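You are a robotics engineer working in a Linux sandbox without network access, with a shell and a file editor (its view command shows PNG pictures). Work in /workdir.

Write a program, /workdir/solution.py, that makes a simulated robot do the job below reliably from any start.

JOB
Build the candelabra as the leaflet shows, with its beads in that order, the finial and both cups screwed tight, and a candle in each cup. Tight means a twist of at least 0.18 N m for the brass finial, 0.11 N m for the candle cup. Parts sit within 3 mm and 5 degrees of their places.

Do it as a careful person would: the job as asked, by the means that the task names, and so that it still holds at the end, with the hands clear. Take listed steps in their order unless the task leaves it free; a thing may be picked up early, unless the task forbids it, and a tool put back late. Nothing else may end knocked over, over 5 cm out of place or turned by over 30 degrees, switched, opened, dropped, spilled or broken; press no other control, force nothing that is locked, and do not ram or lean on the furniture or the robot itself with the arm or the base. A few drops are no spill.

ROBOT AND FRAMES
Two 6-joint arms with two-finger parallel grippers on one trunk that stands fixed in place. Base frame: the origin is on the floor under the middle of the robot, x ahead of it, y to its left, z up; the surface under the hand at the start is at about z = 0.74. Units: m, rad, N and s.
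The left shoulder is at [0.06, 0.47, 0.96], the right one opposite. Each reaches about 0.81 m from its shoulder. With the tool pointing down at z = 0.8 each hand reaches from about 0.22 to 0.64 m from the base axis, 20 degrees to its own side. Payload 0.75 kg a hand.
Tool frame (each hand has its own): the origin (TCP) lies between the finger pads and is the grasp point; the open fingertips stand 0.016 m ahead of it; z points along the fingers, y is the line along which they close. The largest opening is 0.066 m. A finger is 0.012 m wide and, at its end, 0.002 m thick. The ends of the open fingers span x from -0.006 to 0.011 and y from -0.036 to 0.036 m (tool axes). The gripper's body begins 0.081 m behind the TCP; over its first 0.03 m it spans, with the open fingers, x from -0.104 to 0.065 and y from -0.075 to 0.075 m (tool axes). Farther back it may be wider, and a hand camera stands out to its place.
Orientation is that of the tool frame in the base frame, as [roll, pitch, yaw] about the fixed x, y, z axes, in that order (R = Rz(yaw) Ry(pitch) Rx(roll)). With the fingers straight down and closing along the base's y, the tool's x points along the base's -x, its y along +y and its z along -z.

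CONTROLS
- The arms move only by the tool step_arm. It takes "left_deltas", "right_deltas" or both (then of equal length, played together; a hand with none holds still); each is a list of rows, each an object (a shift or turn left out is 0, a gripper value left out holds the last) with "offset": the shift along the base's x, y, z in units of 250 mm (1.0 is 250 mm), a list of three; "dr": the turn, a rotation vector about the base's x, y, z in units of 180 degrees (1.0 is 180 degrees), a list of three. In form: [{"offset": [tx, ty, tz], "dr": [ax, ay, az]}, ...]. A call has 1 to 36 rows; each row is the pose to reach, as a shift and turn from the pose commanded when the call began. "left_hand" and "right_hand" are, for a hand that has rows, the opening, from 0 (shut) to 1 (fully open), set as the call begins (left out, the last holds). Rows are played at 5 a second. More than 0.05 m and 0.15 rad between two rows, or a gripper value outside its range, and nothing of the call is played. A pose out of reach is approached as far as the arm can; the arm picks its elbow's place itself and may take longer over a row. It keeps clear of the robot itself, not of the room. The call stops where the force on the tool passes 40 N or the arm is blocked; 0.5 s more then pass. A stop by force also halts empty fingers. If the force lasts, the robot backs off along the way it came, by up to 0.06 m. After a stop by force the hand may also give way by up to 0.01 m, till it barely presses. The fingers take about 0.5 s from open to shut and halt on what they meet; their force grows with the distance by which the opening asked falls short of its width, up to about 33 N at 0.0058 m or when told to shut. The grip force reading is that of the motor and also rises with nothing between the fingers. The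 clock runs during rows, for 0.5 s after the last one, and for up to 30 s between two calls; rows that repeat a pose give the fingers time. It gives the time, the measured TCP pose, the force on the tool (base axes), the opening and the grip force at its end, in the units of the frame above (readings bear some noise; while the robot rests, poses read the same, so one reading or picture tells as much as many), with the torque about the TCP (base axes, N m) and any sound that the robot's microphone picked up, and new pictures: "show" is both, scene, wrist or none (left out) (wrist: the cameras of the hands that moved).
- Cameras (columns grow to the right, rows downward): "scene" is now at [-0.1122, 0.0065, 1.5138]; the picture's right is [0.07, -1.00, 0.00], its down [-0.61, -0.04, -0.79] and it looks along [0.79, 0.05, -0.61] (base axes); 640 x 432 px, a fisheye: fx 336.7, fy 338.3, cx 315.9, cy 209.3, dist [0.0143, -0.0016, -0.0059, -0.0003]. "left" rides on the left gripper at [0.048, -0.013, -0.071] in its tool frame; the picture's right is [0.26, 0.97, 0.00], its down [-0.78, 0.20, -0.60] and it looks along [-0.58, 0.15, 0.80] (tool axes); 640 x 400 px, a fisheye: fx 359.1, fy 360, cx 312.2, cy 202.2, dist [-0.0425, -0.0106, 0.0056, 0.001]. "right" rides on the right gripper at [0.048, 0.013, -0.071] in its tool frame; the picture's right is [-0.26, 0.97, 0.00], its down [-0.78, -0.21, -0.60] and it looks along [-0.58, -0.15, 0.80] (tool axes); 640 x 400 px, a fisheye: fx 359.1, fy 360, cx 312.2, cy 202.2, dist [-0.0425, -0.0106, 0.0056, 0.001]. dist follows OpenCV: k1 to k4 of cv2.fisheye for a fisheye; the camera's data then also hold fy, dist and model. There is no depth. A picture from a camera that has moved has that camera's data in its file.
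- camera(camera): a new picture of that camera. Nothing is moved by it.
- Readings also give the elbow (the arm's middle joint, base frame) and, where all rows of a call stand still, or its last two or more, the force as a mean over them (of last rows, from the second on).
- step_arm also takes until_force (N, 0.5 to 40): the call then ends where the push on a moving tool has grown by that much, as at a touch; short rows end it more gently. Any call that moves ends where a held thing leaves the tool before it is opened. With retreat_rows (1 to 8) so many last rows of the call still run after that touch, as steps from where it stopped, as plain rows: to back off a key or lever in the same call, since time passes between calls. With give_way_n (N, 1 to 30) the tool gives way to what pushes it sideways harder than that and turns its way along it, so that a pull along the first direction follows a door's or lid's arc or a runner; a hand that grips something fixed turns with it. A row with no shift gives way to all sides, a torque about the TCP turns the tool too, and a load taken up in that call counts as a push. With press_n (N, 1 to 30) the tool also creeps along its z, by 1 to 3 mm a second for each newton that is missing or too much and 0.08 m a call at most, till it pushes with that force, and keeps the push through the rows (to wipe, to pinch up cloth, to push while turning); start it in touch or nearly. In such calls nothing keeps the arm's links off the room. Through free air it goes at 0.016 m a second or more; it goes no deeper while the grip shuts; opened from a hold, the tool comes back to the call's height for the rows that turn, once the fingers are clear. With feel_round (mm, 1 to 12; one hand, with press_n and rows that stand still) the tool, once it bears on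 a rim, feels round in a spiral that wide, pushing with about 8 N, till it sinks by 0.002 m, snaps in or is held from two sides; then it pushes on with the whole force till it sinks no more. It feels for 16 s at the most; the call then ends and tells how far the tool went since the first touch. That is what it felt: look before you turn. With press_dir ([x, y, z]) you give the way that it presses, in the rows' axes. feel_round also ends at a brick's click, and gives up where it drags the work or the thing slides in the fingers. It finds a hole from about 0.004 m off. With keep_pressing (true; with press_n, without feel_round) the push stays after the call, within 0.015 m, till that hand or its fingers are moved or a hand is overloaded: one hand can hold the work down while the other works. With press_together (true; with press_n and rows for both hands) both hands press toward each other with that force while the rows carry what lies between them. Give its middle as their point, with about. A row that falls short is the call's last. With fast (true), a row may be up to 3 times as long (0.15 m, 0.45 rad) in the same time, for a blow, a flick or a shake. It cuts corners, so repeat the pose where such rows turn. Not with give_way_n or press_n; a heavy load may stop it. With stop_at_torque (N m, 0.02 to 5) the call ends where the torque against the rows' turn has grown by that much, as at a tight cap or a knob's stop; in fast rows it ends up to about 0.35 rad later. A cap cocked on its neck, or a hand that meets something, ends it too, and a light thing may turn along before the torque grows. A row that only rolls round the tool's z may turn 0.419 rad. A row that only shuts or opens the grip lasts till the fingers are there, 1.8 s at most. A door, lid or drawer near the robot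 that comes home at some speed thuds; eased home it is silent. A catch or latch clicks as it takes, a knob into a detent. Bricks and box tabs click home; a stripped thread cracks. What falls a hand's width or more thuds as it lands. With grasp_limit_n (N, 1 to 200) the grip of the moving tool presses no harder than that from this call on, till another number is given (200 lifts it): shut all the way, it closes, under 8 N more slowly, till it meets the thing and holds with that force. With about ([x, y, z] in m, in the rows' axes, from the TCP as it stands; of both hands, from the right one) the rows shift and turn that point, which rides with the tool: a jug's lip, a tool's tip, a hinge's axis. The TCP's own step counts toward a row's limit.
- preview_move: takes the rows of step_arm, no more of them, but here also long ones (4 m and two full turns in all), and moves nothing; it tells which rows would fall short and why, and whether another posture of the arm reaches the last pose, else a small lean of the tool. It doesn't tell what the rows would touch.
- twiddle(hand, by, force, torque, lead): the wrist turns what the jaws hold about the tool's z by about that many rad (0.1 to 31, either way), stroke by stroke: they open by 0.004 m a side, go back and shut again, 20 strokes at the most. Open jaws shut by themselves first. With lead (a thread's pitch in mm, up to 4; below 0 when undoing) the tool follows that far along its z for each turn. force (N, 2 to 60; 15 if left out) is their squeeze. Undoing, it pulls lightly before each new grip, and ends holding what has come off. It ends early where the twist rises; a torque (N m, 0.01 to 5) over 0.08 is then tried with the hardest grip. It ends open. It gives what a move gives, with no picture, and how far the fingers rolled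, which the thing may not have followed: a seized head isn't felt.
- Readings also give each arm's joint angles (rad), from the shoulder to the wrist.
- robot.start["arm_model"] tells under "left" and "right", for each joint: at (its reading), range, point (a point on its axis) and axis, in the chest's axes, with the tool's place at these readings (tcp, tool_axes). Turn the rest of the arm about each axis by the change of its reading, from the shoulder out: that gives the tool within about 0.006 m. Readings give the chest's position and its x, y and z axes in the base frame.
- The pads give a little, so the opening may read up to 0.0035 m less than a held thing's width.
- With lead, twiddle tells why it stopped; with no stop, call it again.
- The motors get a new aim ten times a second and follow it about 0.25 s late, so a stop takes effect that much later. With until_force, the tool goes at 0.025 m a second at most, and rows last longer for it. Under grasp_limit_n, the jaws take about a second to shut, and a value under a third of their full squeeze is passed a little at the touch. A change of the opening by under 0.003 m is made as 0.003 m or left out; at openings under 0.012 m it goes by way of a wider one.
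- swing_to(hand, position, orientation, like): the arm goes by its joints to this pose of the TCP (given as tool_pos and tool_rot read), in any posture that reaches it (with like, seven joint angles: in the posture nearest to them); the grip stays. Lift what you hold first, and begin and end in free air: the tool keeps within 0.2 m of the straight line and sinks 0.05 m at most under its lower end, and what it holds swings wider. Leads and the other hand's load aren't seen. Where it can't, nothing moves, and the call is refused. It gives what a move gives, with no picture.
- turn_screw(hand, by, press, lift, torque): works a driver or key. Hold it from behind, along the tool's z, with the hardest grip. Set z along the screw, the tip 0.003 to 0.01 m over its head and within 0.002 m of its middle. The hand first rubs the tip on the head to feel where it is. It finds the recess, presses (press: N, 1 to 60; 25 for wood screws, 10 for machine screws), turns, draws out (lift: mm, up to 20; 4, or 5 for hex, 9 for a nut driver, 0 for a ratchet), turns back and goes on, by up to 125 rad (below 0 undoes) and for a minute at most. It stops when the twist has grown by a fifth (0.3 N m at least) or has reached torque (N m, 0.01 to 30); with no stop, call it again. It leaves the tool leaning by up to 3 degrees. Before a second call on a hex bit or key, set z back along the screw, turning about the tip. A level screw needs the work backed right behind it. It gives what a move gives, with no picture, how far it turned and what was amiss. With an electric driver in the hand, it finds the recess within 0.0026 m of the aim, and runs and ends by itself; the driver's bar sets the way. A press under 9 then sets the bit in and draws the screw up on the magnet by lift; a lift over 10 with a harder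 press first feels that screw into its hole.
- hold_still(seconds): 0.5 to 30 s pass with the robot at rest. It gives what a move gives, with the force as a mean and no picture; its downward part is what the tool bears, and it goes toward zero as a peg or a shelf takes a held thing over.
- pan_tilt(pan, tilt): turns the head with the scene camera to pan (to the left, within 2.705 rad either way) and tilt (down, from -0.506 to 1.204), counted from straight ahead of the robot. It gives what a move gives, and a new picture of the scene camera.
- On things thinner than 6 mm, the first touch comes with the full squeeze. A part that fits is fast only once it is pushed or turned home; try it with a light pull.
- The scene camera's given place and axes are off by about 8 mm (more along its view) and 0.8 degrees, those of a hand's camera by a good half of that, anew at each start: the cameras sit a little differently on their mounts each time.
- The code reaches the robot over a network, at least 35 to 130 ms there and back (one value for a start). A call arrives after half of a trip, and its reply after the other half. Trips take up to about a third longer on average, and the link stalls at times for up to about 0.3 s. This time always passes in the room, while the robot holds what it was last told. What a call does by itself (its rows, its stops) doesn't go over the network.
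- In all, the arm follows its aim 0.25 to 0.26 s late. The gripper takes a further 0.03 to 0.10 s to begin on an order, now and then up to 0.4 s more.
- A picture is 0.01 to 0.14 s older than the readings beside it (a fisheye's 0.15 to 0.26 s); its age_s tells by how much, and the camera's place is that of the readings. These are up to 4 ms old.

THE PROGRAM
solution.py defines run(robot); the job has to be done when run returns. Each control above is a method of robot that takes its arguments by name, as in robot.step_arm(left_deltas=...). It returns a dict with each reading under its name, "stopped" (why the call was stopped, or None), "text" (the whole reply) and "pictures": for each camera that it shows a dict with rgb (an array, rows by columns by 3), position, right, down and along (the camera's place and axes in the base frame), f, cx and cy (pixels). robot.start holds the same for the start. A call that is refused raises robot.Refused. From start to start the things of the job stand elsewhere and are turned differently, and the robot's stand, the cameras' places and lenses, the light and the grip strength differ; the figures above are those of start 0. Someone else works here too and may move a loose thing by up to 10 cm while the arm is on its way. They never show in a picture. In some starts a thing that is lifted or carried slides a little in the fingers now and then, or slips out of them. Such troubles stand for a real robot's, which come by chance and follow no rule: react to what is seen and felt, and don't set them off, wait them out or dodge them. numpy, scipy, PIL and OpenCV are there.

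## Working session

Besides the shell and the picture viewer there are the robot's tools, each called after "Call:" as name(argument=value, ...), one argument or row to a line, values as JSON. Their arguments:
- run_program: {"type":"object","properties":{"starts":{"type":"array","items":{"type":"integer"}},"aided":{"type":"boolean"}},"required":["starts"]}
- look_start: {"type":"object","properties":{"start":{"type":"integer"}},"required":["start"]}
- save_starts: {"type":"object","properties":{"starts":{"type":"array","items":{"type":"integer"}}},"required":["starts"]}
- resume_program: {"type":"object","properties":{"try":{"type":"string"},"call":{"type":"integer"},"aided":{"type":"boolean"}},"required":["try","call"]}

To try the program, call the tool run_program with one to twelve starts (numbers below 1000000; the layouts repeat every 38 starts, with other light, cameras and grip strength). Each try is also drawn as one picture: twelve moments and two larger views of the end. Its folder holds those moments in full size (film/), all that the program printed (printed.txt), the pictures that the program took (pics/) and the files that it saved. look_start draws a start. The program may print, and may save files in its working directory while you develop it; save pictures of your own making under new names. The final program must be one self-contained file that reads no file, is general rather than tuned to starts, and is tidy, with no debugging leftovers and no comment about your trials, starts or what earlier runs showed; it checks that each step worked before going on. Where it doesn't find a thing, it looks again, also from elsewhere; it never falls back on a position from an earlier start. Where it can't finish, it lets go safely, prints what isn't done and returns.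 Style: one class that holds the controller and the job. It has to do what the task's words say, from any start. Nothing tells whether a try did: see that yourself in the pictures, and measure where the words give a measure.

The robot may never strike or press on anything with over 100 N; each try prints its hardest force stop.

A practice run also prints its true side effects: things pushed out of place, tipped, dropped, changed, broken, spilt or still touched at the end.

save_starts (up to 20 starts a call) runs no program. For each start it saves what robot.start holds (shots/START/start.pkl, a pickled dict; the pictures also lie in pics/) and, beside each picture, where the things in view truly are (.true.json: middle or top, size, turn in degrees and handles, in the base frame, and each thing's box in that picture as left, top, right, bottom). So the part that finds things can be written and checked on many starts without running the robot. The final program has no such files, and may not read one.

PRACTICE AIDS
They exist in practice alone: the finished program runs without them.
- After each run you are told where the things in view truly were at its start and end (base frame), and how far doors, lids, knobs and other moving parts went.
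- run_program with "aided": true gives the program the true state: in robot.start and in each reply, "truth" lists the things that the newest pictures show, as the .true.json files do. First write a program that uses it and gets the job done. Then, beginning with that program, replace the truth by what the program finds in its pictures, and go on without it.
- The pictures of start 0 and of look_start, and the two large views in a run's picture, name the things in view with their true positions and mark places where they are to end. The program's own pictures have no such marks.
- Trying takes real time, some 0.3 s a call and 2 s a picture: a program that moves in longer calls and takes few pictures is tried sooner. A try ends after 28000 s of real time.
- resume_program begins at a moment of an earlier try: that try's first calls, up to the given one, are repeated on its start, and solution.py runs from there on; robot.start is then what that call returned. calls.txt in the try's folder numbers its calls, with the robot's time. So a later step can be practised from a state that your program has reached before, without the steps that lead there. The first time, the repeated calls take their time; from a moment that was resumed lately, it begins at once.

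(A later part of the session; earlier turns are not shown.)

```bash
cd /workdir; wc -l src/*; cat src/h_planning.py
```

```text
  131 src/a_geometry.py
   71 src/b_shapes.py
  200 src/c_vision.py
   74 src/d_grips.py
  245 src/e_filter.py
  124 src/f_search.py
  146 src/g_motion.py
  177 src/h_planning.py
  255 src/i_handling.py
  105 src/j_job.py
    8 src/z_run.py
 1536 total

    # ------------------------------------------------------------ planning

    def distance(self, thing, points, horizon):
        """How far each point is from a thing at the least; infinite for some beyond the horizon."""
        local = apply(inv(self.pose(thing)), points)
        distance = np.full(local.shape[:-1], np.inf)
        for piece in thing.pieces:
            near = np.square(local - piece.centre).sum(-1) < (piece.radius + horizon) ** 2
            if piece.faces is not None and near.any():
                outside = (local[near] @ piece.faces[:, :3].T + piece.faces[:, 3]).max(1)
                distance[near] = np.minimum(distance[near], outside)
        return distance

    def clearance(self, balls, ignored=None):
        """For each row of balls: their least distance from all things, up to 3 cm."""
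        gaps = [(self.distance(thing, balls[..., :3], balls[..., 3] + 0.03) - balls[..., 3]).min(1)
                for thing in self.things if thing is not ignored]
        return np.min(gaps + [np.full(len(balls), 0.03)], axis=0)

    @staticmethod
    def platform_room(balls):
        beyond = np.maximum(balls[..., ::2] - (PLATFORM_FRONT, PLATFORM_TOP), 0)
        return (norm(beyond, axis=2) - balls[..., 3]).min(1)

    def tool_balls(self, hand):
        """Balls, in the tool's frame, round the gripper and what it holds."""
        if not hand.held:
            return OPEN_GRIPPER
        load = inv(self.pose(hand)) @ self.pose(hand.held)
        return np.vstack([gripper_balls(hand.gap), *placed(load[None], bounding_balls(hand.held))])

    def arm_balls(self, hand, poses, balls):
        """The tool's balls at each pose, and those of the forearm."""
        shoulder = self.pose(hand.parent)
        wrists = np.array([shoulder @ chain(solve_joints(pose)[:3])[-1] for pose in inv(shoulder) @ poses])
        forearm = np.array([(0, 0, -back, 0.035) for back in np.linspace(0.05, FOREARM, 6)])
        return np.hstack([placed(poses, balls), placed(wrists, forearm)])

    def strain(self, hand, pose):
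        """How awkward a tool pose is for an arm: 0 at ease, infinite out of reach."""
        angles = solve_joints(inv(self.pose(hand.parent)) @ pose) - self.state[hand.block]
        _, _, elbow, forearm, wrist, roll = angles
        if not (0.62 < elbow < 2.8 and abs(forearm) < 1.5 and 0.25 < wrist < 2.1 and abs(roll) < 2.7):
            return np.inf
        cost = 2 * ramp(elbow, 1.0, 0.62) ** 2 + ramp(wrist, 0.7, 0.3) ** 2 + 0.4 * abs(forearm) + 0.2 * abs(roll)
        if pose[0, 3] < PLATFORM_FRONT + 0.15:
            room = self.platform_room(placed((hand.parent.base @ chain(angles)[-1])[None], OPEN_GRIPPER))[0]
            cost += 3 * ramp(room, 0.025, 0) ** 2 if room > 0 else np.inf
        return cost

    def costs(self, hand, thing, poses, lift):
        """How hard it is to have the hand on a thing at each of these poses, and to come from `lift` above."""
        cost = np.array([max(self.strain(hand, pose), self.strain(hand, shift(z=lift) @ pose)) for pose in poses])
        for bad in self.bad_grips:
            cost += 2 * (norm((poses - bad)[:, :3, 3], axis=1) < 0.02) * (poses[:, :3, 0] @ bad[:3, 0] > 0.8)
        within = np.isfinite(cost)
        if within.any():
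            balls = self.arm_balls(hand, poses[within], gripper_balls(GRIPS[thing.kind].opening))
            tips, body = self.clearance(balls[:, :6], thing), balls[:, 6:]
            room = np.min([self.clearance(body + (0, 0, z, 0), thing) for z in (0, lift / 2, lift)], axis=0)
            room = np.minimum(room, (balls[:, 18:, 2] - balls[:, 18:, 3]).min(1) - TABLE)
            cost[within] += np.where(room > MM, 3 * ramp(room, 0.015, 0) ** 2 + 2 * ramp(tips, 4 * MM, -2 * MM), np.inf)
        return cost

    def ways(self, hand, thing, place, lift, pitches=PITCHES):
        """For each pitch at which the hand can hold a thing at a place: the least cost and the tool's pose on it."""
        best, angles = {}, spins(thing.kind, place)
        for pitch in pitches:
            if norm((place[:3, 3] - SHOULDERS[hand.name])[:2]) < 0.62 + HAND_LENGTH * (abs(pitch) + tilt(place)):
                stances = np.array([turn(z=angle) for angle in angles]) @ inv(hold(thing.kind, pitch))
                cost = self.costs(hand, thing, place @ stances, lift) + 0.6 * abs(pitch)
                cost += abs(np.sin(angles - angles[0])) * (1.5 if thing.kind == 'arm' else 6 * (tilt(place) > 1))
                if np.isfinite(cost.min()):
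                    best[pitch] = cost.min(), stances[cost.argmin()]
        return best

    def aim(self, hand, place, lift):
        """The turn about a place's axis with which the held thing is brought there most easily, if there is one."""
        count = 2 if hand.held.kind == 'arm' else 48
        turns = np.array([turn(z=2 * np.pi * k / count) for k in range(count)])
        cost = self.costs(hand, hand.held, self.carry(hand, place @ turns), lift)
        return turns[cost.argmin()] if np.isfinite(cost.min()) else None

    def vantages(self, hand, mouth):
        """Tool poses that hold a part near the mouth of its seat; first those that show most of the seat."""
        view, start = self.photograph(hand), self.carry(hand, shift(z=0.035) @ mouth)
        options = [(0, start)]
        for radius, angle, nod in itertools.product((0.02, 0.04, 0.065, 0.1), np.arange(12) * np.pi / 6, (0, 0.3)):
            pose, seen = shift(radius * np.cos(angle), radius * np.sin(angle), radius / 4) @ start @ turn(y=nod), 0
            room = self.clearance(self.arm_balls(hand, pose[None], self.tool_balls(hand)), hand.held)
            if room < 0.012 or np.isinf(self.strain(hand, pose)):
                continue
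            hand.angles = self.joints_for(hand, pose)
            seat = apply(inv(self.pose(hand.camera)), mouth[:3, 3])
            for member in self.family(self.foot):
                if line := self.expected_outline(view, member):
                    clear = sample(mask(view, 'black'), line.pixels[None])[0] < 0.5
                    if line.share * clear.mean() > 0.2:
                        seen += np.exp(-norm(line.points[clear] - seat, axis=1) / 0.04).sum()
            options.append((seen * np.exp(-radius / 0.08 - 2 * nod), pose))
        self.read(view.reply)
        return [pose for _, pose in sorted(options, key=lambda option: -option[0])]

    def inland(self, points):
        """How far each point is inside the area that the things stood on, which is surely table."""
        return -(points[..., :2] @ self.table[:, :2].T + self.table[:, 2]).max(-1)

    def free_spots(self, thing, tilts, reserved=()):
        """Poses on the table for a thing with room for the fingers, away from reserved points."""
        spots = np.array([shift(x, y) @ turn(z=step * np.pi / 4) @ attitude
                          for attitude in (resting(thing.kind, degrees) for degrees in tilts)
                          for step in range(8 if tilt(attitude) else 4 if thing is self.arm else 1)
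                          for x in np.arange(0.25, 0.6, 0.03) for y in np.arange(-0.42, 0.43, 0.03)])
        balls = placed(spots, bounding_balls(thing))
        apart = norm(balls[:, :, None, :2] - np.reshape(reserved, (-1, 3))[:, :2], axis=3).min((1, 2), initial=1)
        return spots[(self.clearance(balls, thing) > 0.022) & (apart > 0.115) & (self.inland(balls).min(1) > 0.02)]

    def route(self, thing, target, reserved=()):
        """The best next move of a thing toward a target: (cost, hand, stance, spot on the way or None).

        With reserved points, the thing is to wait at a spot away from these. A thing that has fallen over is
        stood up, or else first laid where that can be done.
        """
        place = self.pose(thing)
        lying, gentle = bool(tilt(place) > 1), [pitch for pitch in PITCHES if abs(pitch) <= GRIPS[thing.kind].steepest]
        pitches = LYING_PITCHES if lying else PITCHES
        picks = [(hand, self.ways(hand, thing, place, 0.05, pitches)) for hand in self.hands]
        ends = [(hand, self.ways(hand, thing, target, 0.025, gentle)) for hand in self.hands]
        moves = [(np.inf, None, None, None)]
        if not len(reserved):
            moves += [(pick[pitch][0] + end[pitch][0], hand, pick[pitch][1], None)
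                      for (hand, pick), (_, end) in zip(picks, ends) for pitch in pick if pitch in end]
        for spot in self.free_spots(thing, [0] + [90] * lying, reserved) if cheapest(moves)[0] > 3 else []:
            if tilt(spot) > 1:
                rest = [np.inf] + [40 + cost for hand in self.hands
                                   for cost, _ in self.ways(hand, thing, spot, 0.05, [0.8]).values()]
            else:
                rest = [20 + 30 * norm((spot - target)[:2, 3])]
                rest += [cost + end[pitch][0] for hand, end in ends
                         for pitch, (cost, _) in self.ways(hand, thing, spot, 0.05, end).items()]
            onward = min(rest) + (6 if thing.kind == 'candle' else 2.5) + norm((spot - place)[:2, 3])
            if onward < cheapest(moves)[0]:
                moves += [(pick[pitch][0] + cost + onward, hand, pick[pitch][1], spot) for hand, pick in picks
                          for pitch, (cost, _) in self.ways(hand, thing, spot, 0.05, pick).items()]
        return cheapest(moves)

    def choose_site(self, sites):
        """The pose of the foot, its x along the candelabra's arm, that makes the rest of the job easiest."""
        start, yaws = self.position(self.foot), np.arange(18) * np.pi / 18
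        sites = np.c_[sites, np.full(len(sites), TABLE)]
        path = start + np.linspace(0, 1, 10)[:, None] * (sites - start)[:, None] + (0, 0, 0.008)
        span = sites[:, None, None] + np.array([apply(turn(z=yaw), SPAN) for yaw in yaws])
        shoulders = np.array(list(SHOULDERS.values()))[:, :2]
        reach = norm(span[..., None, :2] - shoulders, axis=-1)
        nearest, slide = reach.min(-1)[..., ::2], norm(sites - start, axis=1)[:, None]
        cost = (2 * ramp(nearest, 0.46, 0.55) ** 2 + 500 * np.maximum(nearest - 0.55, 0)).sum(-1)
        cost += 0.5 * (slide > 0.005) + 8 * slide + 20 * ramp(span[..., 0].min(-1), 0.26, 0.2) ** 2
        for thing in self.things:
            if thing in self.family(self.foot):
                continue
            crossed = (self.distance(thing, path, 0.08).min(1)[:, None] < 0.075) & (slide > 0.005)
            if thing.kind in GRIPS:
                length = 0.575 + HAND_LENGTH * np.sin(GRIPS[thing.kind].steepest)
                at_hand = norm(self.position(thing)[:2] - shoulders, axis=1) < length
                needed = reach.max(2) if thing.kind in ('dish', 'cup', 'candle') else reach[:, :, 2]
                cost += (1.5 if thing.kind == 'candle' else 0.5) * ~(at_hand & (needed < length - 0.04)).any(-1)
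            if thing.kind in GRIPS and thing.parent is None:
                covered = norm((span - self.position(thing))[..., :2], axis=-1).min(-1) < 0.105
                cost += (2.0 if thing is self.arm else 0.7) * (crossed | covered & (thing.kind in AFTER_ARM))
            else:
                room = np.min([self.distance(thing, span + (0, 0, z), 0.15) for z in (0.09, 0.25)], axis=(0, 3))
                cost += 100 * crossed + 10 * ramp(room, 0.14, 0.07) ** 2
        # Screwing the finial on may turn the whole candelabra clockwise.
        cost = sum(np.roll(cost, steps, axis=1) for steps in range(5))
        site, yaw = np.unravel_index(cost.argmin(), cost.shape)
        return shift(*sites[site]) @ turn(z=yaws[yaw])
```

```bash
cd /workdir; cat src/i_handling.py
```

```text
    # ------------------------------------------------------------ handling

    @staticmethod
    def missing(thing):
        """Whether the last picture should have shown a thing, but did not."""
        return thing.found is not None and thing.found < 0.33

    def holding(self, hand):
        """Tells whether the held thing is still in the fingers, and counts it as lost if it is not."""
        if hand.held and hand.gap < 0.6 * GRIPS[hand.held.kind].width:
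            self.shut(hand)
        if hand.held and hand.gap < 2 * MM:
            self.lose(hand.held)
            hand.held = None
            self.rise(hand, 0.05)
        return hand.held is not None

    def carry(self, hand, place):
        """The tool pose that brings the held thing to a place."""
        return place @ inv(self.pose(hand.held)) @ self.pose(hand)

    def grasp(self, hand, thing, stance, width=None):
        """Shuts the fingers on a thing, with the tool at `stance` in its frame, and tells whether they met it."""
        part = GRIPS[thing.kind]

        def goal(height):
            return shift(z=height) @ self.pose(thing) @ stance

        for other in self.hands:
            if other is not hand:
                self.park(other)
        self.travel(hand, goal(0.12 if thing in self.family(self.foot) else 0.065), opening=part.opening)
        self.look(hand)
        if not self.missing(thing):
            self.move(hand, goal(0.024))
            self.look(hand)
        if not self.missing(thing):
            self.guide(hand, hand, goal(MM)[:3, 3], 0, (0.7 if thing.kind in TIGHT else 1.0) * MM)
            self.shut(hand)
            if abs(hand.gap - (width or part.width)) < 3.5 * MM:
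                return True
            self.open(hand, part.opening)
            self.bad_grips.append(goal(0))
        self.move(hand, goal(0.12))
        self.survey(thing)
        return False

    def lift(self, hand, thing, pose):
        """Lifts the thing that is gripped at this pose, and tells whether it is still in the hand."""
        self.attach(thing, hand, pose, doubt(1, 1, 0.03, 0.03), GRIPS[thing.kind].height)
        hand.held = thing
        self.rise(hand, 0.045, 0.008)
        if self.holding(hand):
            self.look(hand)
        return self.holding(hand)

    def pick(self, hand, thing, stance):
        """Grips a thing, which centres it between the fingers, and lifts it; tells whether that worked."""
        if not self.grasp(hand, thing, stance):
            return False
        held = inv(self.pose(hand)) @ self.pose(thing)
        held[1, 3] -= apply(held, (0, 0, GRIPS[thing.kind].height))[1]
        return self.lift(hand, thing, self.pose(hand) @ held)

    def let_go(self, hand, parent, pose, deviations):
        thing, hand.held = hand.held, None
        self.open(hand, min(GRIPS[thing.kind].opening, 2 * hand.gap))
        self.attach(thing, parent, pose, deviations)

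    def put_down(self, hand, spot=None, degrees=0):
        """Sets the held thing on the table, at this spot or else, with that tilt, at the nearest free one."""
        thing, wanted = hand.held, [spot] * (spot is not None)
        for _ in range(3):
            spots = self.free_spots(thing, [degrees])
            spots = wanted + list(spots[norm(spots[:, :3, 3] - self.position(thing), axis=1).argsort()])
            place = next((free @ spin for free in spots if (spin := self.aim(hand, free, 0.045)) is not None), None)
            if place is None:
                break
            self.travel(hand, self.carry(hand, shift(z=0.045) @ place))
            if self.holding(hand):
                self.look(hand)
                self.move(hand, self.carry(hand, shift(z=0.04) @ place))
                self.guide(hand, thing, place[:3, 3], 3 * MM, 4 * MM)
            if not self.holding(hand):
                return
            if self.position(thing)[2] < place[2, 3] + 6 * MM:
                place[:2, 3] = self.position(thing)[:2]
                self.let_go(hand, None, place, doubt(3, 0, 0, 0.05))
                self.move(hand, self.pose(hand) @ shift(z=-0.025))
                self.rise(hand, 0.04)
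                return
            wanted = []
            self.survey()
        raise RuntimeError(f'there is no room to put the {NAMES[thing.kind]} down')

    def turn_arm_over(self):
        """Takes the arm, fallen on its edge or back, by its faces and sets it down so that it tips the right way up."""
        arm, place, half = self.arm, self.pose(self.arm), ARM_THICKNESS / 2
        level = shift(*apply(place, (0, 0, half))[:2], TABLE + 8 * MM) @ turn(z=bearing(place[:3, 0]))
        _, hand, stance = cheapest([(cost + 10 * abs(stance[0, 1]), hand, stance) for hand in self.hands
                                    for cost, stance in self.ways(hand, arm, level, 0.05).values()]
                                   + [(np.inf, None, None)])
        if hand is None:
            raise RuntimeError('the arm is out of reach')
        if self.grasp(hand, arm, inv(place) @ level @ stance, ARM_THICKNESS):
            tool = self.pose(hand)
            across = tool[:3, 1] * np.sign(stance[1, 1])
            middle = shift(*(tool @ inv(stance))[:2, 3]) @ turn(z=bearing(across) - np.pi / 2)
            if self.lift(hand, arm, middle @ shift(y=half) @ resting('arm', 90)):
                self.put_down(hand, degrees=48)
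            self.lose(arm)

    def slide(self, site):
        """Pulls the foot over the table by its rod, or a bead on that, since it is too heavy to lift."""
        foot, way = self.foot, shift(*site[:2, 3] - self.position(self.foot)[:2])
        handle = next((thing for thing in self.family(foot) if thing.kind == 'green'), foot)
        grips = [(cost + self.strain(hand, way @ self.pose(handle) @ stance), hand, stance) for hand in self.hands
                 for cost, stance in self.ways(hand, handle, self.pose(handle), 0.09).values()]
        cost, hand, stance = cheapest(grips + [(np.inf, None, None)])
        if np.isinf(cost):
            raise RuntimeError('the foot is out of reach')
        if not self.grasp(hand, handle, stance):
            return
        offset = self.position(foot) - self.position(hand)
        for _ in range(30):
            miss = (site[:3, 3] - offset - self.position(hand))[:2]
            step = np.append(miss * min(1, 0.025 / norm(miss)), (self.push(hand) + 3) / 2000)
            if norm(miss) < 5 * MM or not self.nudge(hand, step, 4):
                break
        moved = (self.position(hand) + offset - self.position(foot))[:2]
        self.attach(foot, None, shift(*moved) @ self.pose(foot), doubt(6, 0, 0, 0.05))
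        self.open(hand, GRIPS[handle.kind].opening)
        self.rise(hand, 0.11)
        self.look(hand)

    def insert(self, hand, seat, parent, spin):
        """Brings the held thing from above onto its rod or stud, or into its cup; tells whether it went in."""
        thing = hand.held

        def mouth(height):
            return self.pose(parent) @ seat.place @ shift(z=seat.depth + height) @ spin

        for attempt, vantage in zip(range(8), itertools.cycle(self.vantages(hand, mouth(0)))):
            self.travel(hand, vantage)
            if not self.holding(hand):
                return False
            self.look(hand)
            if (attempt > 1 and self.missing(thing)) or self.missing(parent) or self.crooked(hand):
                return False
            self.move(hand, self.carry(hand, mouth(0.026)), 0.009)
            self.guide(hand, thing, mouth(9 * MM)[:3, 3], 0, 3 * MM)
            self.look(hand)
            depths = np.arange(0, seat.depth + 3 * MM, MM)
            poses = self.carry(hand, np.array([mouth(-depth) for depth in depths]))
            room = self.clearance(placed(poses, gripper_balls(hand.gap)[26:]), thing)
            depth = depths[np.minimum.accumulate(room) > 7 * MM].max(initial=12 * MM)
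            aside = apply(turn(z=2.4 * attempt), (0.9 * MM * np.sqrt(max(attempt - 1, 0)), 0, 0))
            self.guide(hand, thing, mouth(0)[:3, 3] + aside, depth, 0.6 * MM)
            sunk = mouth(0)[2, 3] - self.position(thing)[2]
            self.loosen(self.foot, doubt(0.7, 0, 0, 0.01))
            if hand.gap > 0.6 * GRIPS[thing.kind].width and sunk > (2.6 if thing.kind in TIGHT else 8) * MM:
                return True
            self.rise(hand, 0.03)
        return False

    def crooked(self, hand):
        """Whether the held part has slid too far in the fingers; one to be screwed has to be on the tool's axis."""
        kind, held = hand.held.kind, inv(self.pose(hand)) @ self.pose(hand.held)
        return (hand.gap < 0.6 * GRIPS[kind].width
                or kind in TIGHT and (norm(held[:2, 3]) > 3 * MM or norm(held[:2, 2]) > 0.09))

    def regrip(self, hand, thing, roll):
        """With open fingers round a part on its thread: rolls back, centres on the part and shuts on it.

        The soft wrist gives a little in each stroke, so the tool is also stood upright again.
        """
        part, pose = GRIPS[thing.kind], self.pose(hand)
        self.loosen(self.foot, doubt(1, 0, 0, 0.04))
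        self.loosen(thing, doubt(0, 0.8, 0))
        lean = np.cross(pose[:3, 2], (0, 0, -1))
        low = self.position(thing)[2] + part.height + part.depth - pose[2, 3]
        if norm(lean) > 0.03 or low > 3 * MM:
            self.move(hand, frame((turn(*lean) @ pose)[:3, :3], pose[:3, 3] + (0, 0, low + 2 * MM)))
        self.roll(hand, roll - hand.command[5])
        self.look(hand)
        self.guide(hand, hand, apply(self.pose(thing), (0, 0, part.height + part.depth)), 0, 0.8 * MM)
        self.shut(hand)
        return abs(hand.gap - part.width) < 3 * MM

    def screw(self, hand, seat, parent):
        """Runs the held part down its thread stroke by stroke, and tells whether it ends seated and tight.

        The hand sinks by more than the thread does, which keeps the foot from being lifted and spun.
        """
        thing, start = hand.held, self.pose(parent) @ seat.place @ shift(z=seat.depth - 5 * MM)
        free, torques = self.roll(hand, ROLL_LIMIT - hand.command[5], stop_at_torque=0.07), []
        self.let_go(hand, parent, start, doubt(0.3, 1.5, 0.005))
        for _ in range(22):
            if not self.regrip(hand, thing, -ROLL_LIMIT * free):
                free = True
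            elif free:
                pace = 0.16 if self.off_seat(thing, seat) < 3 * MM else 0.41
                free = self.roll(hand, ROLL_LIMIT - hand.command[5], pace, 2.5 * MM, stop_at_torque=0.07)
            elif (torque := self.tighten(hand, TIGHT[thing.kind])) < 0.09:
                free = True
            elif self.off_seat(thing, seat) < 2.5 * MM:
                torques.append(torque)
            else:
                free = self.roll(hand, -2.5)
            self.open(hand, GRIPS[thing.kind].opening)
            if len(torques) == 3 or max(torques, default=0) >= TIGHT[thing.kind] + SPARE_TORQUE:
                break
        return max(torques, default=0) >= TIGHT[thing.kind]

    def tighten(self, hand, needed):
        """Twists a gripped, snug part in small steps until the torque is safely enough; gives what it reached."""
        reached = last = 0
        for _ in range(9):
            self.roll(hand, 0.36 * needed, sink=0.3 * MM)
            torque = self.reply[hand.name + '_torque'][2] - ROLL_FRICTION
            reached, last = max(reached, (last + torque) / 2), torque
            if reached >= needed + SPARE_TORQUE:
                break
        return reached

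    def off_seat(self, thing, seat):
        return norm(self.position(thing) - (self.pose(thing.parent) @ seat.place)[:3, 3])

    def mount(self, hand, seat, parent, heading):
        """Puts the held thing on its seat, and tells whether it is seen to sit there."""
        thing = hand.held
        spin = self.aim(hand, self.pose(parent) @ seat.place @ shift(z=seat.depth) @ heading, 0.02)
        if spin is None or not self.insert(hand, seat, parent, heading @ spin):
            if self.missing(parent):
                self.survey()
            if self.holding(hand):
                self.put_down(hand)
                self.survey(thing)
            return False
        if thing.kind in TIGHT:
            tight = self.screw(hand, seat, parent)
            self.rise(hand, 0.05)
            if tight:
                return True
        else:
            top = (self.pose(parent) @ seat.place)[2, 3] + seat.depth
            self.let_go(hand, parent, self.pose(parent) @ seat.place @ heading @ spin, doubt(1, 2, 0.015, 0.05))
            self.rise(hand, max(top + 0.045 - self.position(hand)[2], 0.065 if thing.kind == 'candle' else 0.04))
        self.look(hand)
        if self.missing(thing):
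            self.survey(thing)
        if thing.parent is parent and thing.kind in TIGHT:
            raise RuntimeError(f'the {NAMES[thing.kind]} does not come tight')
        return thing.parent is parent
```

```bash
cd /workdir; cat src/j_job.py src/z_run.py; cat dev/final.sh dev/mk.sh
```

```text
    # ------------------------------------------------------------ the job

    def target(self, seat, site):
        """Where a part meets its seat if the foot has this pose, or the arm where that is on."""
        if seat.parent == 'arm':
            site = self.pose(self.arm) if self.arm.parent is self.foot else site @ SEATS[3].place
        return site @ seat.place @ shift(z=seat.depth)

    def clear_away(self, site, reserved, in_the_way):
        """Stands the loose parts for which `in_the_way` holds off the reserved points, handy for their turn."""
        for _ in range(12):
            thing = next((thing for thing in self.things if thing.kind in GRIPS and thing.parent is None
                          and thing is not self.foot and in_the_way(thing)), None)
            if thing is None:
                return
            seat = next(seat for seat in SEATS if seat.kind == thing.kind)
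            _, hand, stance, spot = self.route(thing, self.target(seat, site), reserved)
            if hand is None:
                break
            if self.pick(hand, thing, stance):
                self.put_down(hand, spot)
            self.locate([thing])
        raise RuntimeError('a part cannot be moved out of the way')

    def set_up(self):
        """Gets the foot to a site where a hand can stand upright over the rod and both studs."""
        grid = np.mgrid[0.29:0.56:0.015, -0.33:0.34:0.015].reshape(2, -1).T
        for _ in range(6):
            self.locate([self.foot])
            start = self.position(self.foot)
            if norm(self.site - start) < 0.02 + 0.02 * (len(self.family(self.foot)) > 1):
                return
            site = self.choose_site(np.vstack([start[:2], grid[self.inland(grid) > 0.06]]))
            self.site = site[:3, 3]
            if norm(self.site - start) > 0.005:
                path = np.linspace(start, self.site, 10) + (0, 0, 0.008)
                self.clear_away(site, np.vstack([path, apply(site, SPAN)]),
                                lambda thing: self.distance(thing, path, 0.08).min() < 0.075)
                if norm(self.position(self.foot) - start) < 0.015:
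                    self.slide(site)
        raise RuntimeError('the foot cannot be brought within reach')

    def fill(self, seats):
        """Mounts a part on one of these like seats."""
        parent = self.all_of(seats[0].parent)[0]
        for attempt in range(10):
            loose = [thing for thing in self.all_of(seats[0].kind) if thing.parent is not parent]
            self.set_up()
            self.locate(loose)
            if self.arm.parent is self.foot:
                site = shift(z=-SEATS[3].place[2, 3]) @ self.pose(self.arm)
            else:
                site = self.choose_site(self.position(self.foot)[None, :2])
            if seats[0].kind == 'arm':
                span = apply(site, SPAN)
                self.clear_away(site, span, lambda thing: thing.kind in AFTER_ARM
                                and norm(self.position(thing) - span, axis=1).min() < 0.1)
            _, hand, stance, spot, thing, seat = cheapest(
                self.route(thing, self.target(seat, site)) + (thing, seat) for thing in loose for seat in seats)
            if hand is None and attempt > 1:
                raise RuntimeError(f'the {NAMES[thing.kind]} is out of reach')
            if hand is None:
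                self.survey(thing)
            elif not self.pick(hand, thing, stance):
                continue
            elif spot is not None:
                self.put_down(hand, spot)
            elif self.mount(hand, seat, parent, turn(z=bearing(site[:3, 0]) - bearing(self.pose(parent)[:3, 0]))):
                thing.seat = seat
                return
        raise RuntimeError(f'the {NAMES[seats[0].kind]} does not go on')

    def open_seats(self):
        return [seat for seat in SEATS if not any(thing.seat is seat for thing in self.stock)]

    def inspect(self):
        """A last look, with the hands clear, at the candles, since they sit loosely."""
        for candle in self.all_of('candle'):
            candle.found = self.track(self.overview(), candle)
            if self.missing(candle):
                self.survey(candle)

    def build(self):
        for hand in self.hands:
            self.anchor(hand)
        self.locate([thing for thing in self.stock if thing.kind in GRIPS])
        outlines = [apply(self.pose(thing), piece.points) for thing in self.things for piece in thing.pieces]
        self.table = ConvexHull(np.vstack(outlines)[:, :2]).equations
        while seats := self.open_seats():
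            self.fill([seat for seat in seats if seat.kind == seats[0].kind])
            if not self.open_seats():
                self.inspect()

    def give_up(self, reason):
        """Puts down what is held, takes the hands away and says what is left."""
        for hand in self.hands:
            with contextlib.suppress(RuntimeError, self.robot.Refused):
                if self.holding(hand):
                    self.put_down(hand)
            with contextlib.suppress(self.robot.Refused):
                self.open(hand, min(hand.gap + 16 * MM, WIDEST))
                self.rise(hand, 0.06)
                self.park(hand)
        print(f'Not finished: {reason}. Still to mount:', ', '.join(NAMES[seat.kind] for seat in self.open_seats()))


def run(robot):
    builder = Builder(robot)
    try:
        builder.build()
    except (RuntimeError, robot.Refused) as reason:
        builder.give_up(reason)
#!/bin/bash
cd /workdir; cat src/[a-j]_*.py src/z_run.py > solution.py; python -c "import solution"; awk 'length>120{print FILENAME": "FNR": "length}' src/*.py; wc -l solution.py
#!/bin/bash
# usage: mk.sh [snapfile] < job
cd /workdir; cat src/[a-x]_*.py dev/exp_head.py - > solution.py
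if [ -n "$1" ]; then python -c "
import zlib,base64
print('RESUME=True\nimport zlib,base64\nSNAP=zlib.decompress(base64.b64decode(%r))'%base64.b64encode(zlib.compress(open('$1','rb').read())))" >> solution.py; else echo RESUME=False >> solution.py; fi
python -c "import solution"
```

```bash
cd /workdir; cat src/a_geometry.py src/d_grips.py src/b_shapes.py
```

```text
"""Builds the candelabra that the leaflet shows.

Outlines of the parts are fitted to every picture. One Kalman filter holds the
places of the parts together with the errors of the arms and cameras, so each
look also calibrates the robot. Every step is checked by eye or by touch.
"""
import contextlib
import itertools
from types import SimpleNamespace as Record

import cv2
import numpy as np
from numpy.linalg import inv, norm
from scipy.linalg import block_diag
from scipy.ndimage import maximum_filter1d
from scipy.spatial import ConvexHull
from scipy.spatial.transform import Rotation

MM = 0.001
TABLE = 0.74


# ---------------------------------------------------------------- rigid motions

def frame(rotation, position):
    pose = np.eye(4)
    pose[:3, :3], pose[:3, 3] = rotation, position
    return pose


def twist(step):
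    """The pose that a shift and a rotation vector, six numbers, stand for."""
    return frame(cv2.Rodrigues(np.array(step[3:], float))[0], step[:3])


def untwist(pose):
    return np.concatenate([pose[:3, 3], Rotation.from_matrix(pose[:3, :3]).as_rotvec()])


def shift(x=0.0, y=0.0, z=0.0):
    return frame(np.eye(3), (x, y, z))


def turn(x=0.0, y=0.0, z=0.0):
    return twist((0, 0, 0, x, y, z))


def apply(pose, points):
    return np.asarray(points) @ pose[:3, :3].T + pose[:3, 3]


def adjoint(pose):
    """Carries a small motion from the pose's own axes to the outer ones."""
    (x, y, z), rotation = pose[:3, 3], pose[:3, :3]
    matrix = np.zeros((6, 6))
    matrix[:3, :3] = matrix[3:, 3:] = rotation
    matrix[:3, 3:] = np.array([[0, -z, y], [z, 0, -x], [-y, x, 0]]) @ rotation
    return matrix


def tilt(pose):
    return np.arccos(np.clip(pose[2, 2], -1, 1))


def bearing(vector):
    return np.arctan2(vector[1], vector[0])


def cheapest(options):
    return min(options, key=lambda option: option[0])


def ramp(value, zero, one):
    return np.clip((value - zero) / (one - zero), 0, 1)


# ---------------------------------------------------------------- the arms

SHOULDERS = {'left': (0.06, 0.47, 0.96), 'right': (0.06, -0.47, 0.96)}
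JOINT_SIGNS = {'left': np.array([-1, 1, 1, -1, 1, -1]), 'right': np.ones(6)}
JOINT_AXES = (2, 1, 1, 2, 1, 2)
ELBOW_OFFSET, UPPER_ARM, FOREARM, HAND_LENGTH = 0.0595, 0.3, 0.3, 0.1998
LINKS = (shift(), shift(ELBOW_OFFSET, 0, UPPER_ARM), shift(z=FOREARM), shift(), shift(), shift(z=HAND_LENGTH))
DOWN = turn(y=np.pi)
PLATFORM_FRONT, PLATFORM_TOP = 0.184, 0.818
ROLL_LIMIT, ROLL_FRICTION = 2.85, 0.04


def chain(angles):
    """The frames from the shoulder, joint by joint, to the tool."""
    frames = [np.eye(4)]
    for angle, axis, link in zip(angles, JOINT_AXES, LINKS):
        frames.append(frames[-1] @ turn(*np.eye(3)[axis] * angle) @ link)
    return frames


def screws(angles):
    """The motion that each joint causes, as columns, in the shoulder's frame."""
    return np.array([adjoint(f)[:, 3 + axis] for f, axis in zip(chain(angles), JOINT_AXES)]).T


def solve_joints(pose):
    """Joint angles for a tool pose in the shoulder's frame; the elbow stays a little bent if that is too far."""
    wrist = apply(pose, (0, 0, -HAND_LENGTH))
    upper, kink = np.hypot(ELBOW_OFFSET, UPPER_ARM), np.arctan2(ELBOW_OFFSET, UPPER_ARM)
    bend = np.arccos(np.clip((wrist @ wrist - upper ** 2 - FOREARM ** 2) / (2 * upper * FOREARM), -1, 0.96))
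    lean = (np.arctan2(norm(wrist[:2]), wrist[2])
            - np.arctan2(FOREARM * np.sin(bend), upper + FOREARM * np.cos(bend)))
    rest = turn(y=-lean - bend) @ turn(z=-bearing(wrist)) @ pose
    return np.array([bearing(wrist), lean - kink, bend + kink,
                     bearing(rest[:2, 2]), tilt(rest), np.arctan2(rest[2, 1], -rest[2, 0])])


def gravity(angles):
    """The torque of the arm's own weight on each joint."""
    frames = chain(angles)
    elbow, wrist = frames[2][:3, 3], frames[3][:3, 3]
    motions, torque = screws(angles), np.zeros(6)
    for weight, (x, y, _), joints in ((7.8, elbow / 2, 2), (8.8, (elbow + wrist) / 2, 3),
                                      (7.8, wrist + 0.08 * frames[6][:3, 2], 6)):
        torque[:joints] += weight * (np.array([0, 0, -1, -y, x, 0]) @ motions)[:joints]
    return torque


def lead(angles, way):
    """How far the command has to be ahead of joints that sag, and stick when moved that way."""
    torque = gravity(angles)
    friction = np.array([3.5, 13 + abs(torque[1]), max(3.8 * abs(torque[2]) - 3, 4), 3, 3, 3])
    return (way * friction - torque * (0, 3.1, 2.2, 0, 0, 0)) / 1000


# ---------------------------------------------------------------- grips and seats (in mm)

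def grip(height, depth, width, steepest, spare=16):
    """The pads meet a part `height` above its bottom and `depth` ahead of the TCP, and open by `spare`.

    The tool may be pitched by up to `steepest` while it mounts the part.
    """
    return Record(height=height * MM, depth=depth * MM, width=width * MM, steepest=steepest,
                  opening=min(width + spare, 66) * MM)


def seat(kind, parent, x, height, mouth):
    """A part ends at `height` on its parent, and first meets the rod, stud or cup at `mouth`."""
    return Record(kind=kind, parent=parent, place=shift(x * MM, 0, height * MM), depth=(mouth - height) * MM)


GRIPS = {'foot': grip(82, 6, 9, 0.8, 24), 'blue': grip(15, 10, 52.5, 0.5), 'cream': grip(8.5, 11, 42.5, 0.5),
         'green': grip(19, 9, 38.5, 0.35), 'red': grip(12, 10, 32.3, 0.5), 'arm': grip(5, 13, 29.5, 0.5),
         'finial': grip(10, 9, 25.3, 0), 'dish': grip(11, 9, 54.5, 0.5), 'cup': grip(22, 8, 28.7, 0),
         'candle': grip(68, 6, 20, 0.8)}
SEATS = ([seat(kind, 'foot', 0, height, 157) for kind, height in
          (('blue', 28), ('cream', 58), ('green', 74), ('arm', 112), ('red', 120), ('finial', 144))]
         + [seat(kind, 'arm', x, height, mouth) for kind, height, mouth in
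            (('dish', 8, 21), ('cup', 12, 21), ('candle', 27, 46)) for x in (-85, 85)])
TIGHT, SPARE_TORQUE = {'finial': 0.18, 'cup': 0.11}, 0.07
AFTER_ARM = ('red', 'finial', 'dish', 'cup', 'candle')
SPAN = np.linspace((-85 * MM, 0, 0), (85 * MM, 0, 0), 5)
WIDEST, ARM_THICKNESS = 66 * MM, 8 * MM
PITCHES = (-0.25, 0.0, 0.2, 0.35, 0.5, 0.65, 0.8, 0.95)
LYING_PITCHES = [side * pitch for pitch in (0.72, 0.8, 0.88, 1.25, np.pi / 2) for side in (1, -1)]


def hold(kind, pitch):
    """The pose, in the tool's frame, of an upright part that is gripped with the tool pitched outward."""
    return (shift(2.5 * MM * (kind not in TIGHT), 0, GRIPS[kind].depth)
            @ DOWN @ turn(y=pitch) @ shift(z=-GRIPS[kind].height))


def spins(kind, place):
    """The angles about a part's own axis from which it can be gripped."""
    if tilt(place) > 1:
        return bearing(place[2]) + np.add.outer((0, np.pi), (0, -0.35, 0.35)).ravel()
    if kind == 'arm':
        return np.add.outer((0, np.pi), (0, -0.25, 0.25, -0.5, 0.5)).ravel()
    return np.arange(24) * np.pi / 12


def gripper_balls(opening):
    """Balls (x, y, z, radius) in the tool's frame: six for the fingertips, then fingers, body, cameras and wrist."""
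    half = opening / MM / 2
    one = [(-1, 1, 15, 1), (8, 1, 15, 1), (3, 2, 11, 3), (-3, 5, 2, 4), (8, 5, 2, 4), (-5, 8, -12, 6),
           (8, 8, -12, 6), (-9, 13, -28, 9), (9, 13, -28, 9), (-8, 16, -46, 13), (8, 16, -46, 13),
           (-12, 16, -68, 14), (12, 16, -68, 14)]
    balls = [(x, side * (half + y), z, r) for x, y, z, r in one for side in (-1, 1)]
    balls += [(x, y, -95, 14) for x in (-24, -8, 8, 24) for y in np.linspace(-64, 64, 9)]
    balls += [(52, y, -78, 15) for y in (-14, 14)]
    balls += [(x, y, z, 17) for x in (-50, -70, -88) for y in (-10, 10) for z in (-98, -125, -150)]
    balls += [(0, 0, z, 38) for z in (-135, -170, -200)]
    return np.array(balls) * MM


OPEN_GRIPPER = gripper_balls(WIDEST)


def bounding_balls(thing):
    return np.array([np.append(piece.centre, piece.radius) for piece in thing.pieces])


def placed(poses, balls):
    """The balls as they lie for each of several poses."""
    centres = (poses[:, None, :3, :3] @ balls[:, :3, None])[..., 0] + poses[:, None, :3, 3]
    return np.dstack([centres, np.broadcast_to(balls[:, 3], centres.shape[:2])])


# ---------------------------------------------------------------- shapes (in mm, as convex pieces)

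def solid(colour, points, every=1):
    points = np.array(points, float) * MM
    centre = points.mean(0)
    flat = np.linalg.matrix_rank(points - centre, 1e-6) < 3
    faces = None if flat else np.unique(ConvexHull(points[::every]).equations.round(6), axis=0)
    return Record(colour=colour, points=points, centre=centre, faces=faces,
                  radius=norm(points - centre, axis=1).max())


def turned(colour, profile, x=0):
    """A piece that is round about z, from (radius, height) pairs."""
    angles = np.linspace(0, 2 * np.pi, 72, endpoint=False)
    return solid(colour, [(x + r * np.cos(a), r * np.sin(a), z) for r, z in profile for a in angles], every=3)


def box(colour, xs, ys, zs):
    return solid(colour, list(itertools.product(xs, ys, zs)))


def bead(colour, height, radii):
    lower = list(zip(radii, np.array([0, 0.06, 0.18, 0.34, 0.5]) * height))
    return [turned(colour, lower + [(r, height - z) for r, z in lower[-2::-1]]), turned('bore', [(5.8, height)])]


def printed(colour, right, up, wide, high):
    """An oval on the leaflet's sheet, which leans back from its lower edge."""
    return solid(colour, apply(turn(x=1.08), [(right + wide * np.cos(a), up + high * np.sin(a), 0)
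                                              for a in np.arange(24) * np.pi / 12]))


def finger(side):
    return [solid('black', [(x, side * y, 16) for x in (-1.85, 8.24) for y in (0, 1.87)]
                  + [(x, side * y, -30) for x in (-17.6, 17.7) for y in (4.2, 21)])]


SHAPES = {
    'foot': [turned('brown', [(62.5, 0), (62.5, 10.8), (25.5, 25.7), (8, 28)]),
             turned('brass', [(4.8, 28), (4.8, 155.8), (2.2, 157)])],
    'blue': bead('blue', 30, (13.7, 20.5, 23.85, 25.8, 26.35)),
    'green': bead('green', 38, (13.7, 16.25, 18.1, 19.05, 19.45)),
    'red': bead('red', 24, (12.4, 14.65, 15.65, 16.2, 16.5)),
    'dish': [turned('teal', [(23.25, 0), (25.75, 3.6), (28, 12)])],
    'block': [box('wood', (-65, 65), (-30, 30), (0, 26))],
    'rest': [box('wood', (-56, -44), (-30, 30), (0, 14)), box('cream', (44, 56), (-30, 30), (0, 14)),
             box('cream', (-44, 44), (-12, 12), (0, 5))],
    'leaflet': [printed('red', -49, 145, 12.5, 12), printed('blue', -49, 233, 17, 13),
                printed('green', 151, 234, 12.5, 14), printed('brown', -150, 201, 22, 11),
                solid(None, [(x, y, z) for x in (-212, 212) for y, z in ((0, 0), (141, 265), (193, 0))])],
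    'arm': [turned('brass', [(15, 0), (15, 8)])] + [piece for side in (-1, 1) for piece in (
        box('brass', (side * 12, side * 76), (-5.9, 5.9), (0, 8)),
        turned('brass', [(12, 0), (12, 8)], side * 85),
        turned('brass', [(2.9, 8), (2.9, 20.2), (2.1, 21)], side * 85))],
    'candle': [turned('wax', [(9.7, 0), (11, 1.5), (10.75, 87.7), (4.6, 97.5)])],
    'cup': [turned('mirror', [(12, 8), (14.35, 10.4), (14.2, 30)]), turned('mirror', [(11.15, 0), (11.15, 8)]),
            turned('mirror', [(14.2, 30), (15.45, 33.3), (15.45, 34)])],
    'finial': [turned('brass', [(12.75, 0), (12.95, 3), (12.95, 16.7), (7.15, 25.3), (1.9, 31)])],
    'cream': bead('cream', 16, (14, 18.6, 20.7, 21.8, 22.25))[::-1],
}
# The tilts, in degrees, at which a part that has fallen over comes to rest.
TOPPLED = {'green': [90], 'red': [90], 'arm': [133, 90], 'finial': [126, 90], 'cup': [90], 'candle': [90]}


def resting(kind, degrees):
    """The pose of a thing that touches the table with this tilt; the arm tilts about its length."""
    tilted = turn(x=np.radians(degrees)) if kind == 'arm' else turn(y=np.radians(degrees))
    lowest = min(apply(tilted, piece.points)[:, 2].min() for piece in SHAPES[kind])
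    return shift(z=TABLE - lowest) @ tilted
```

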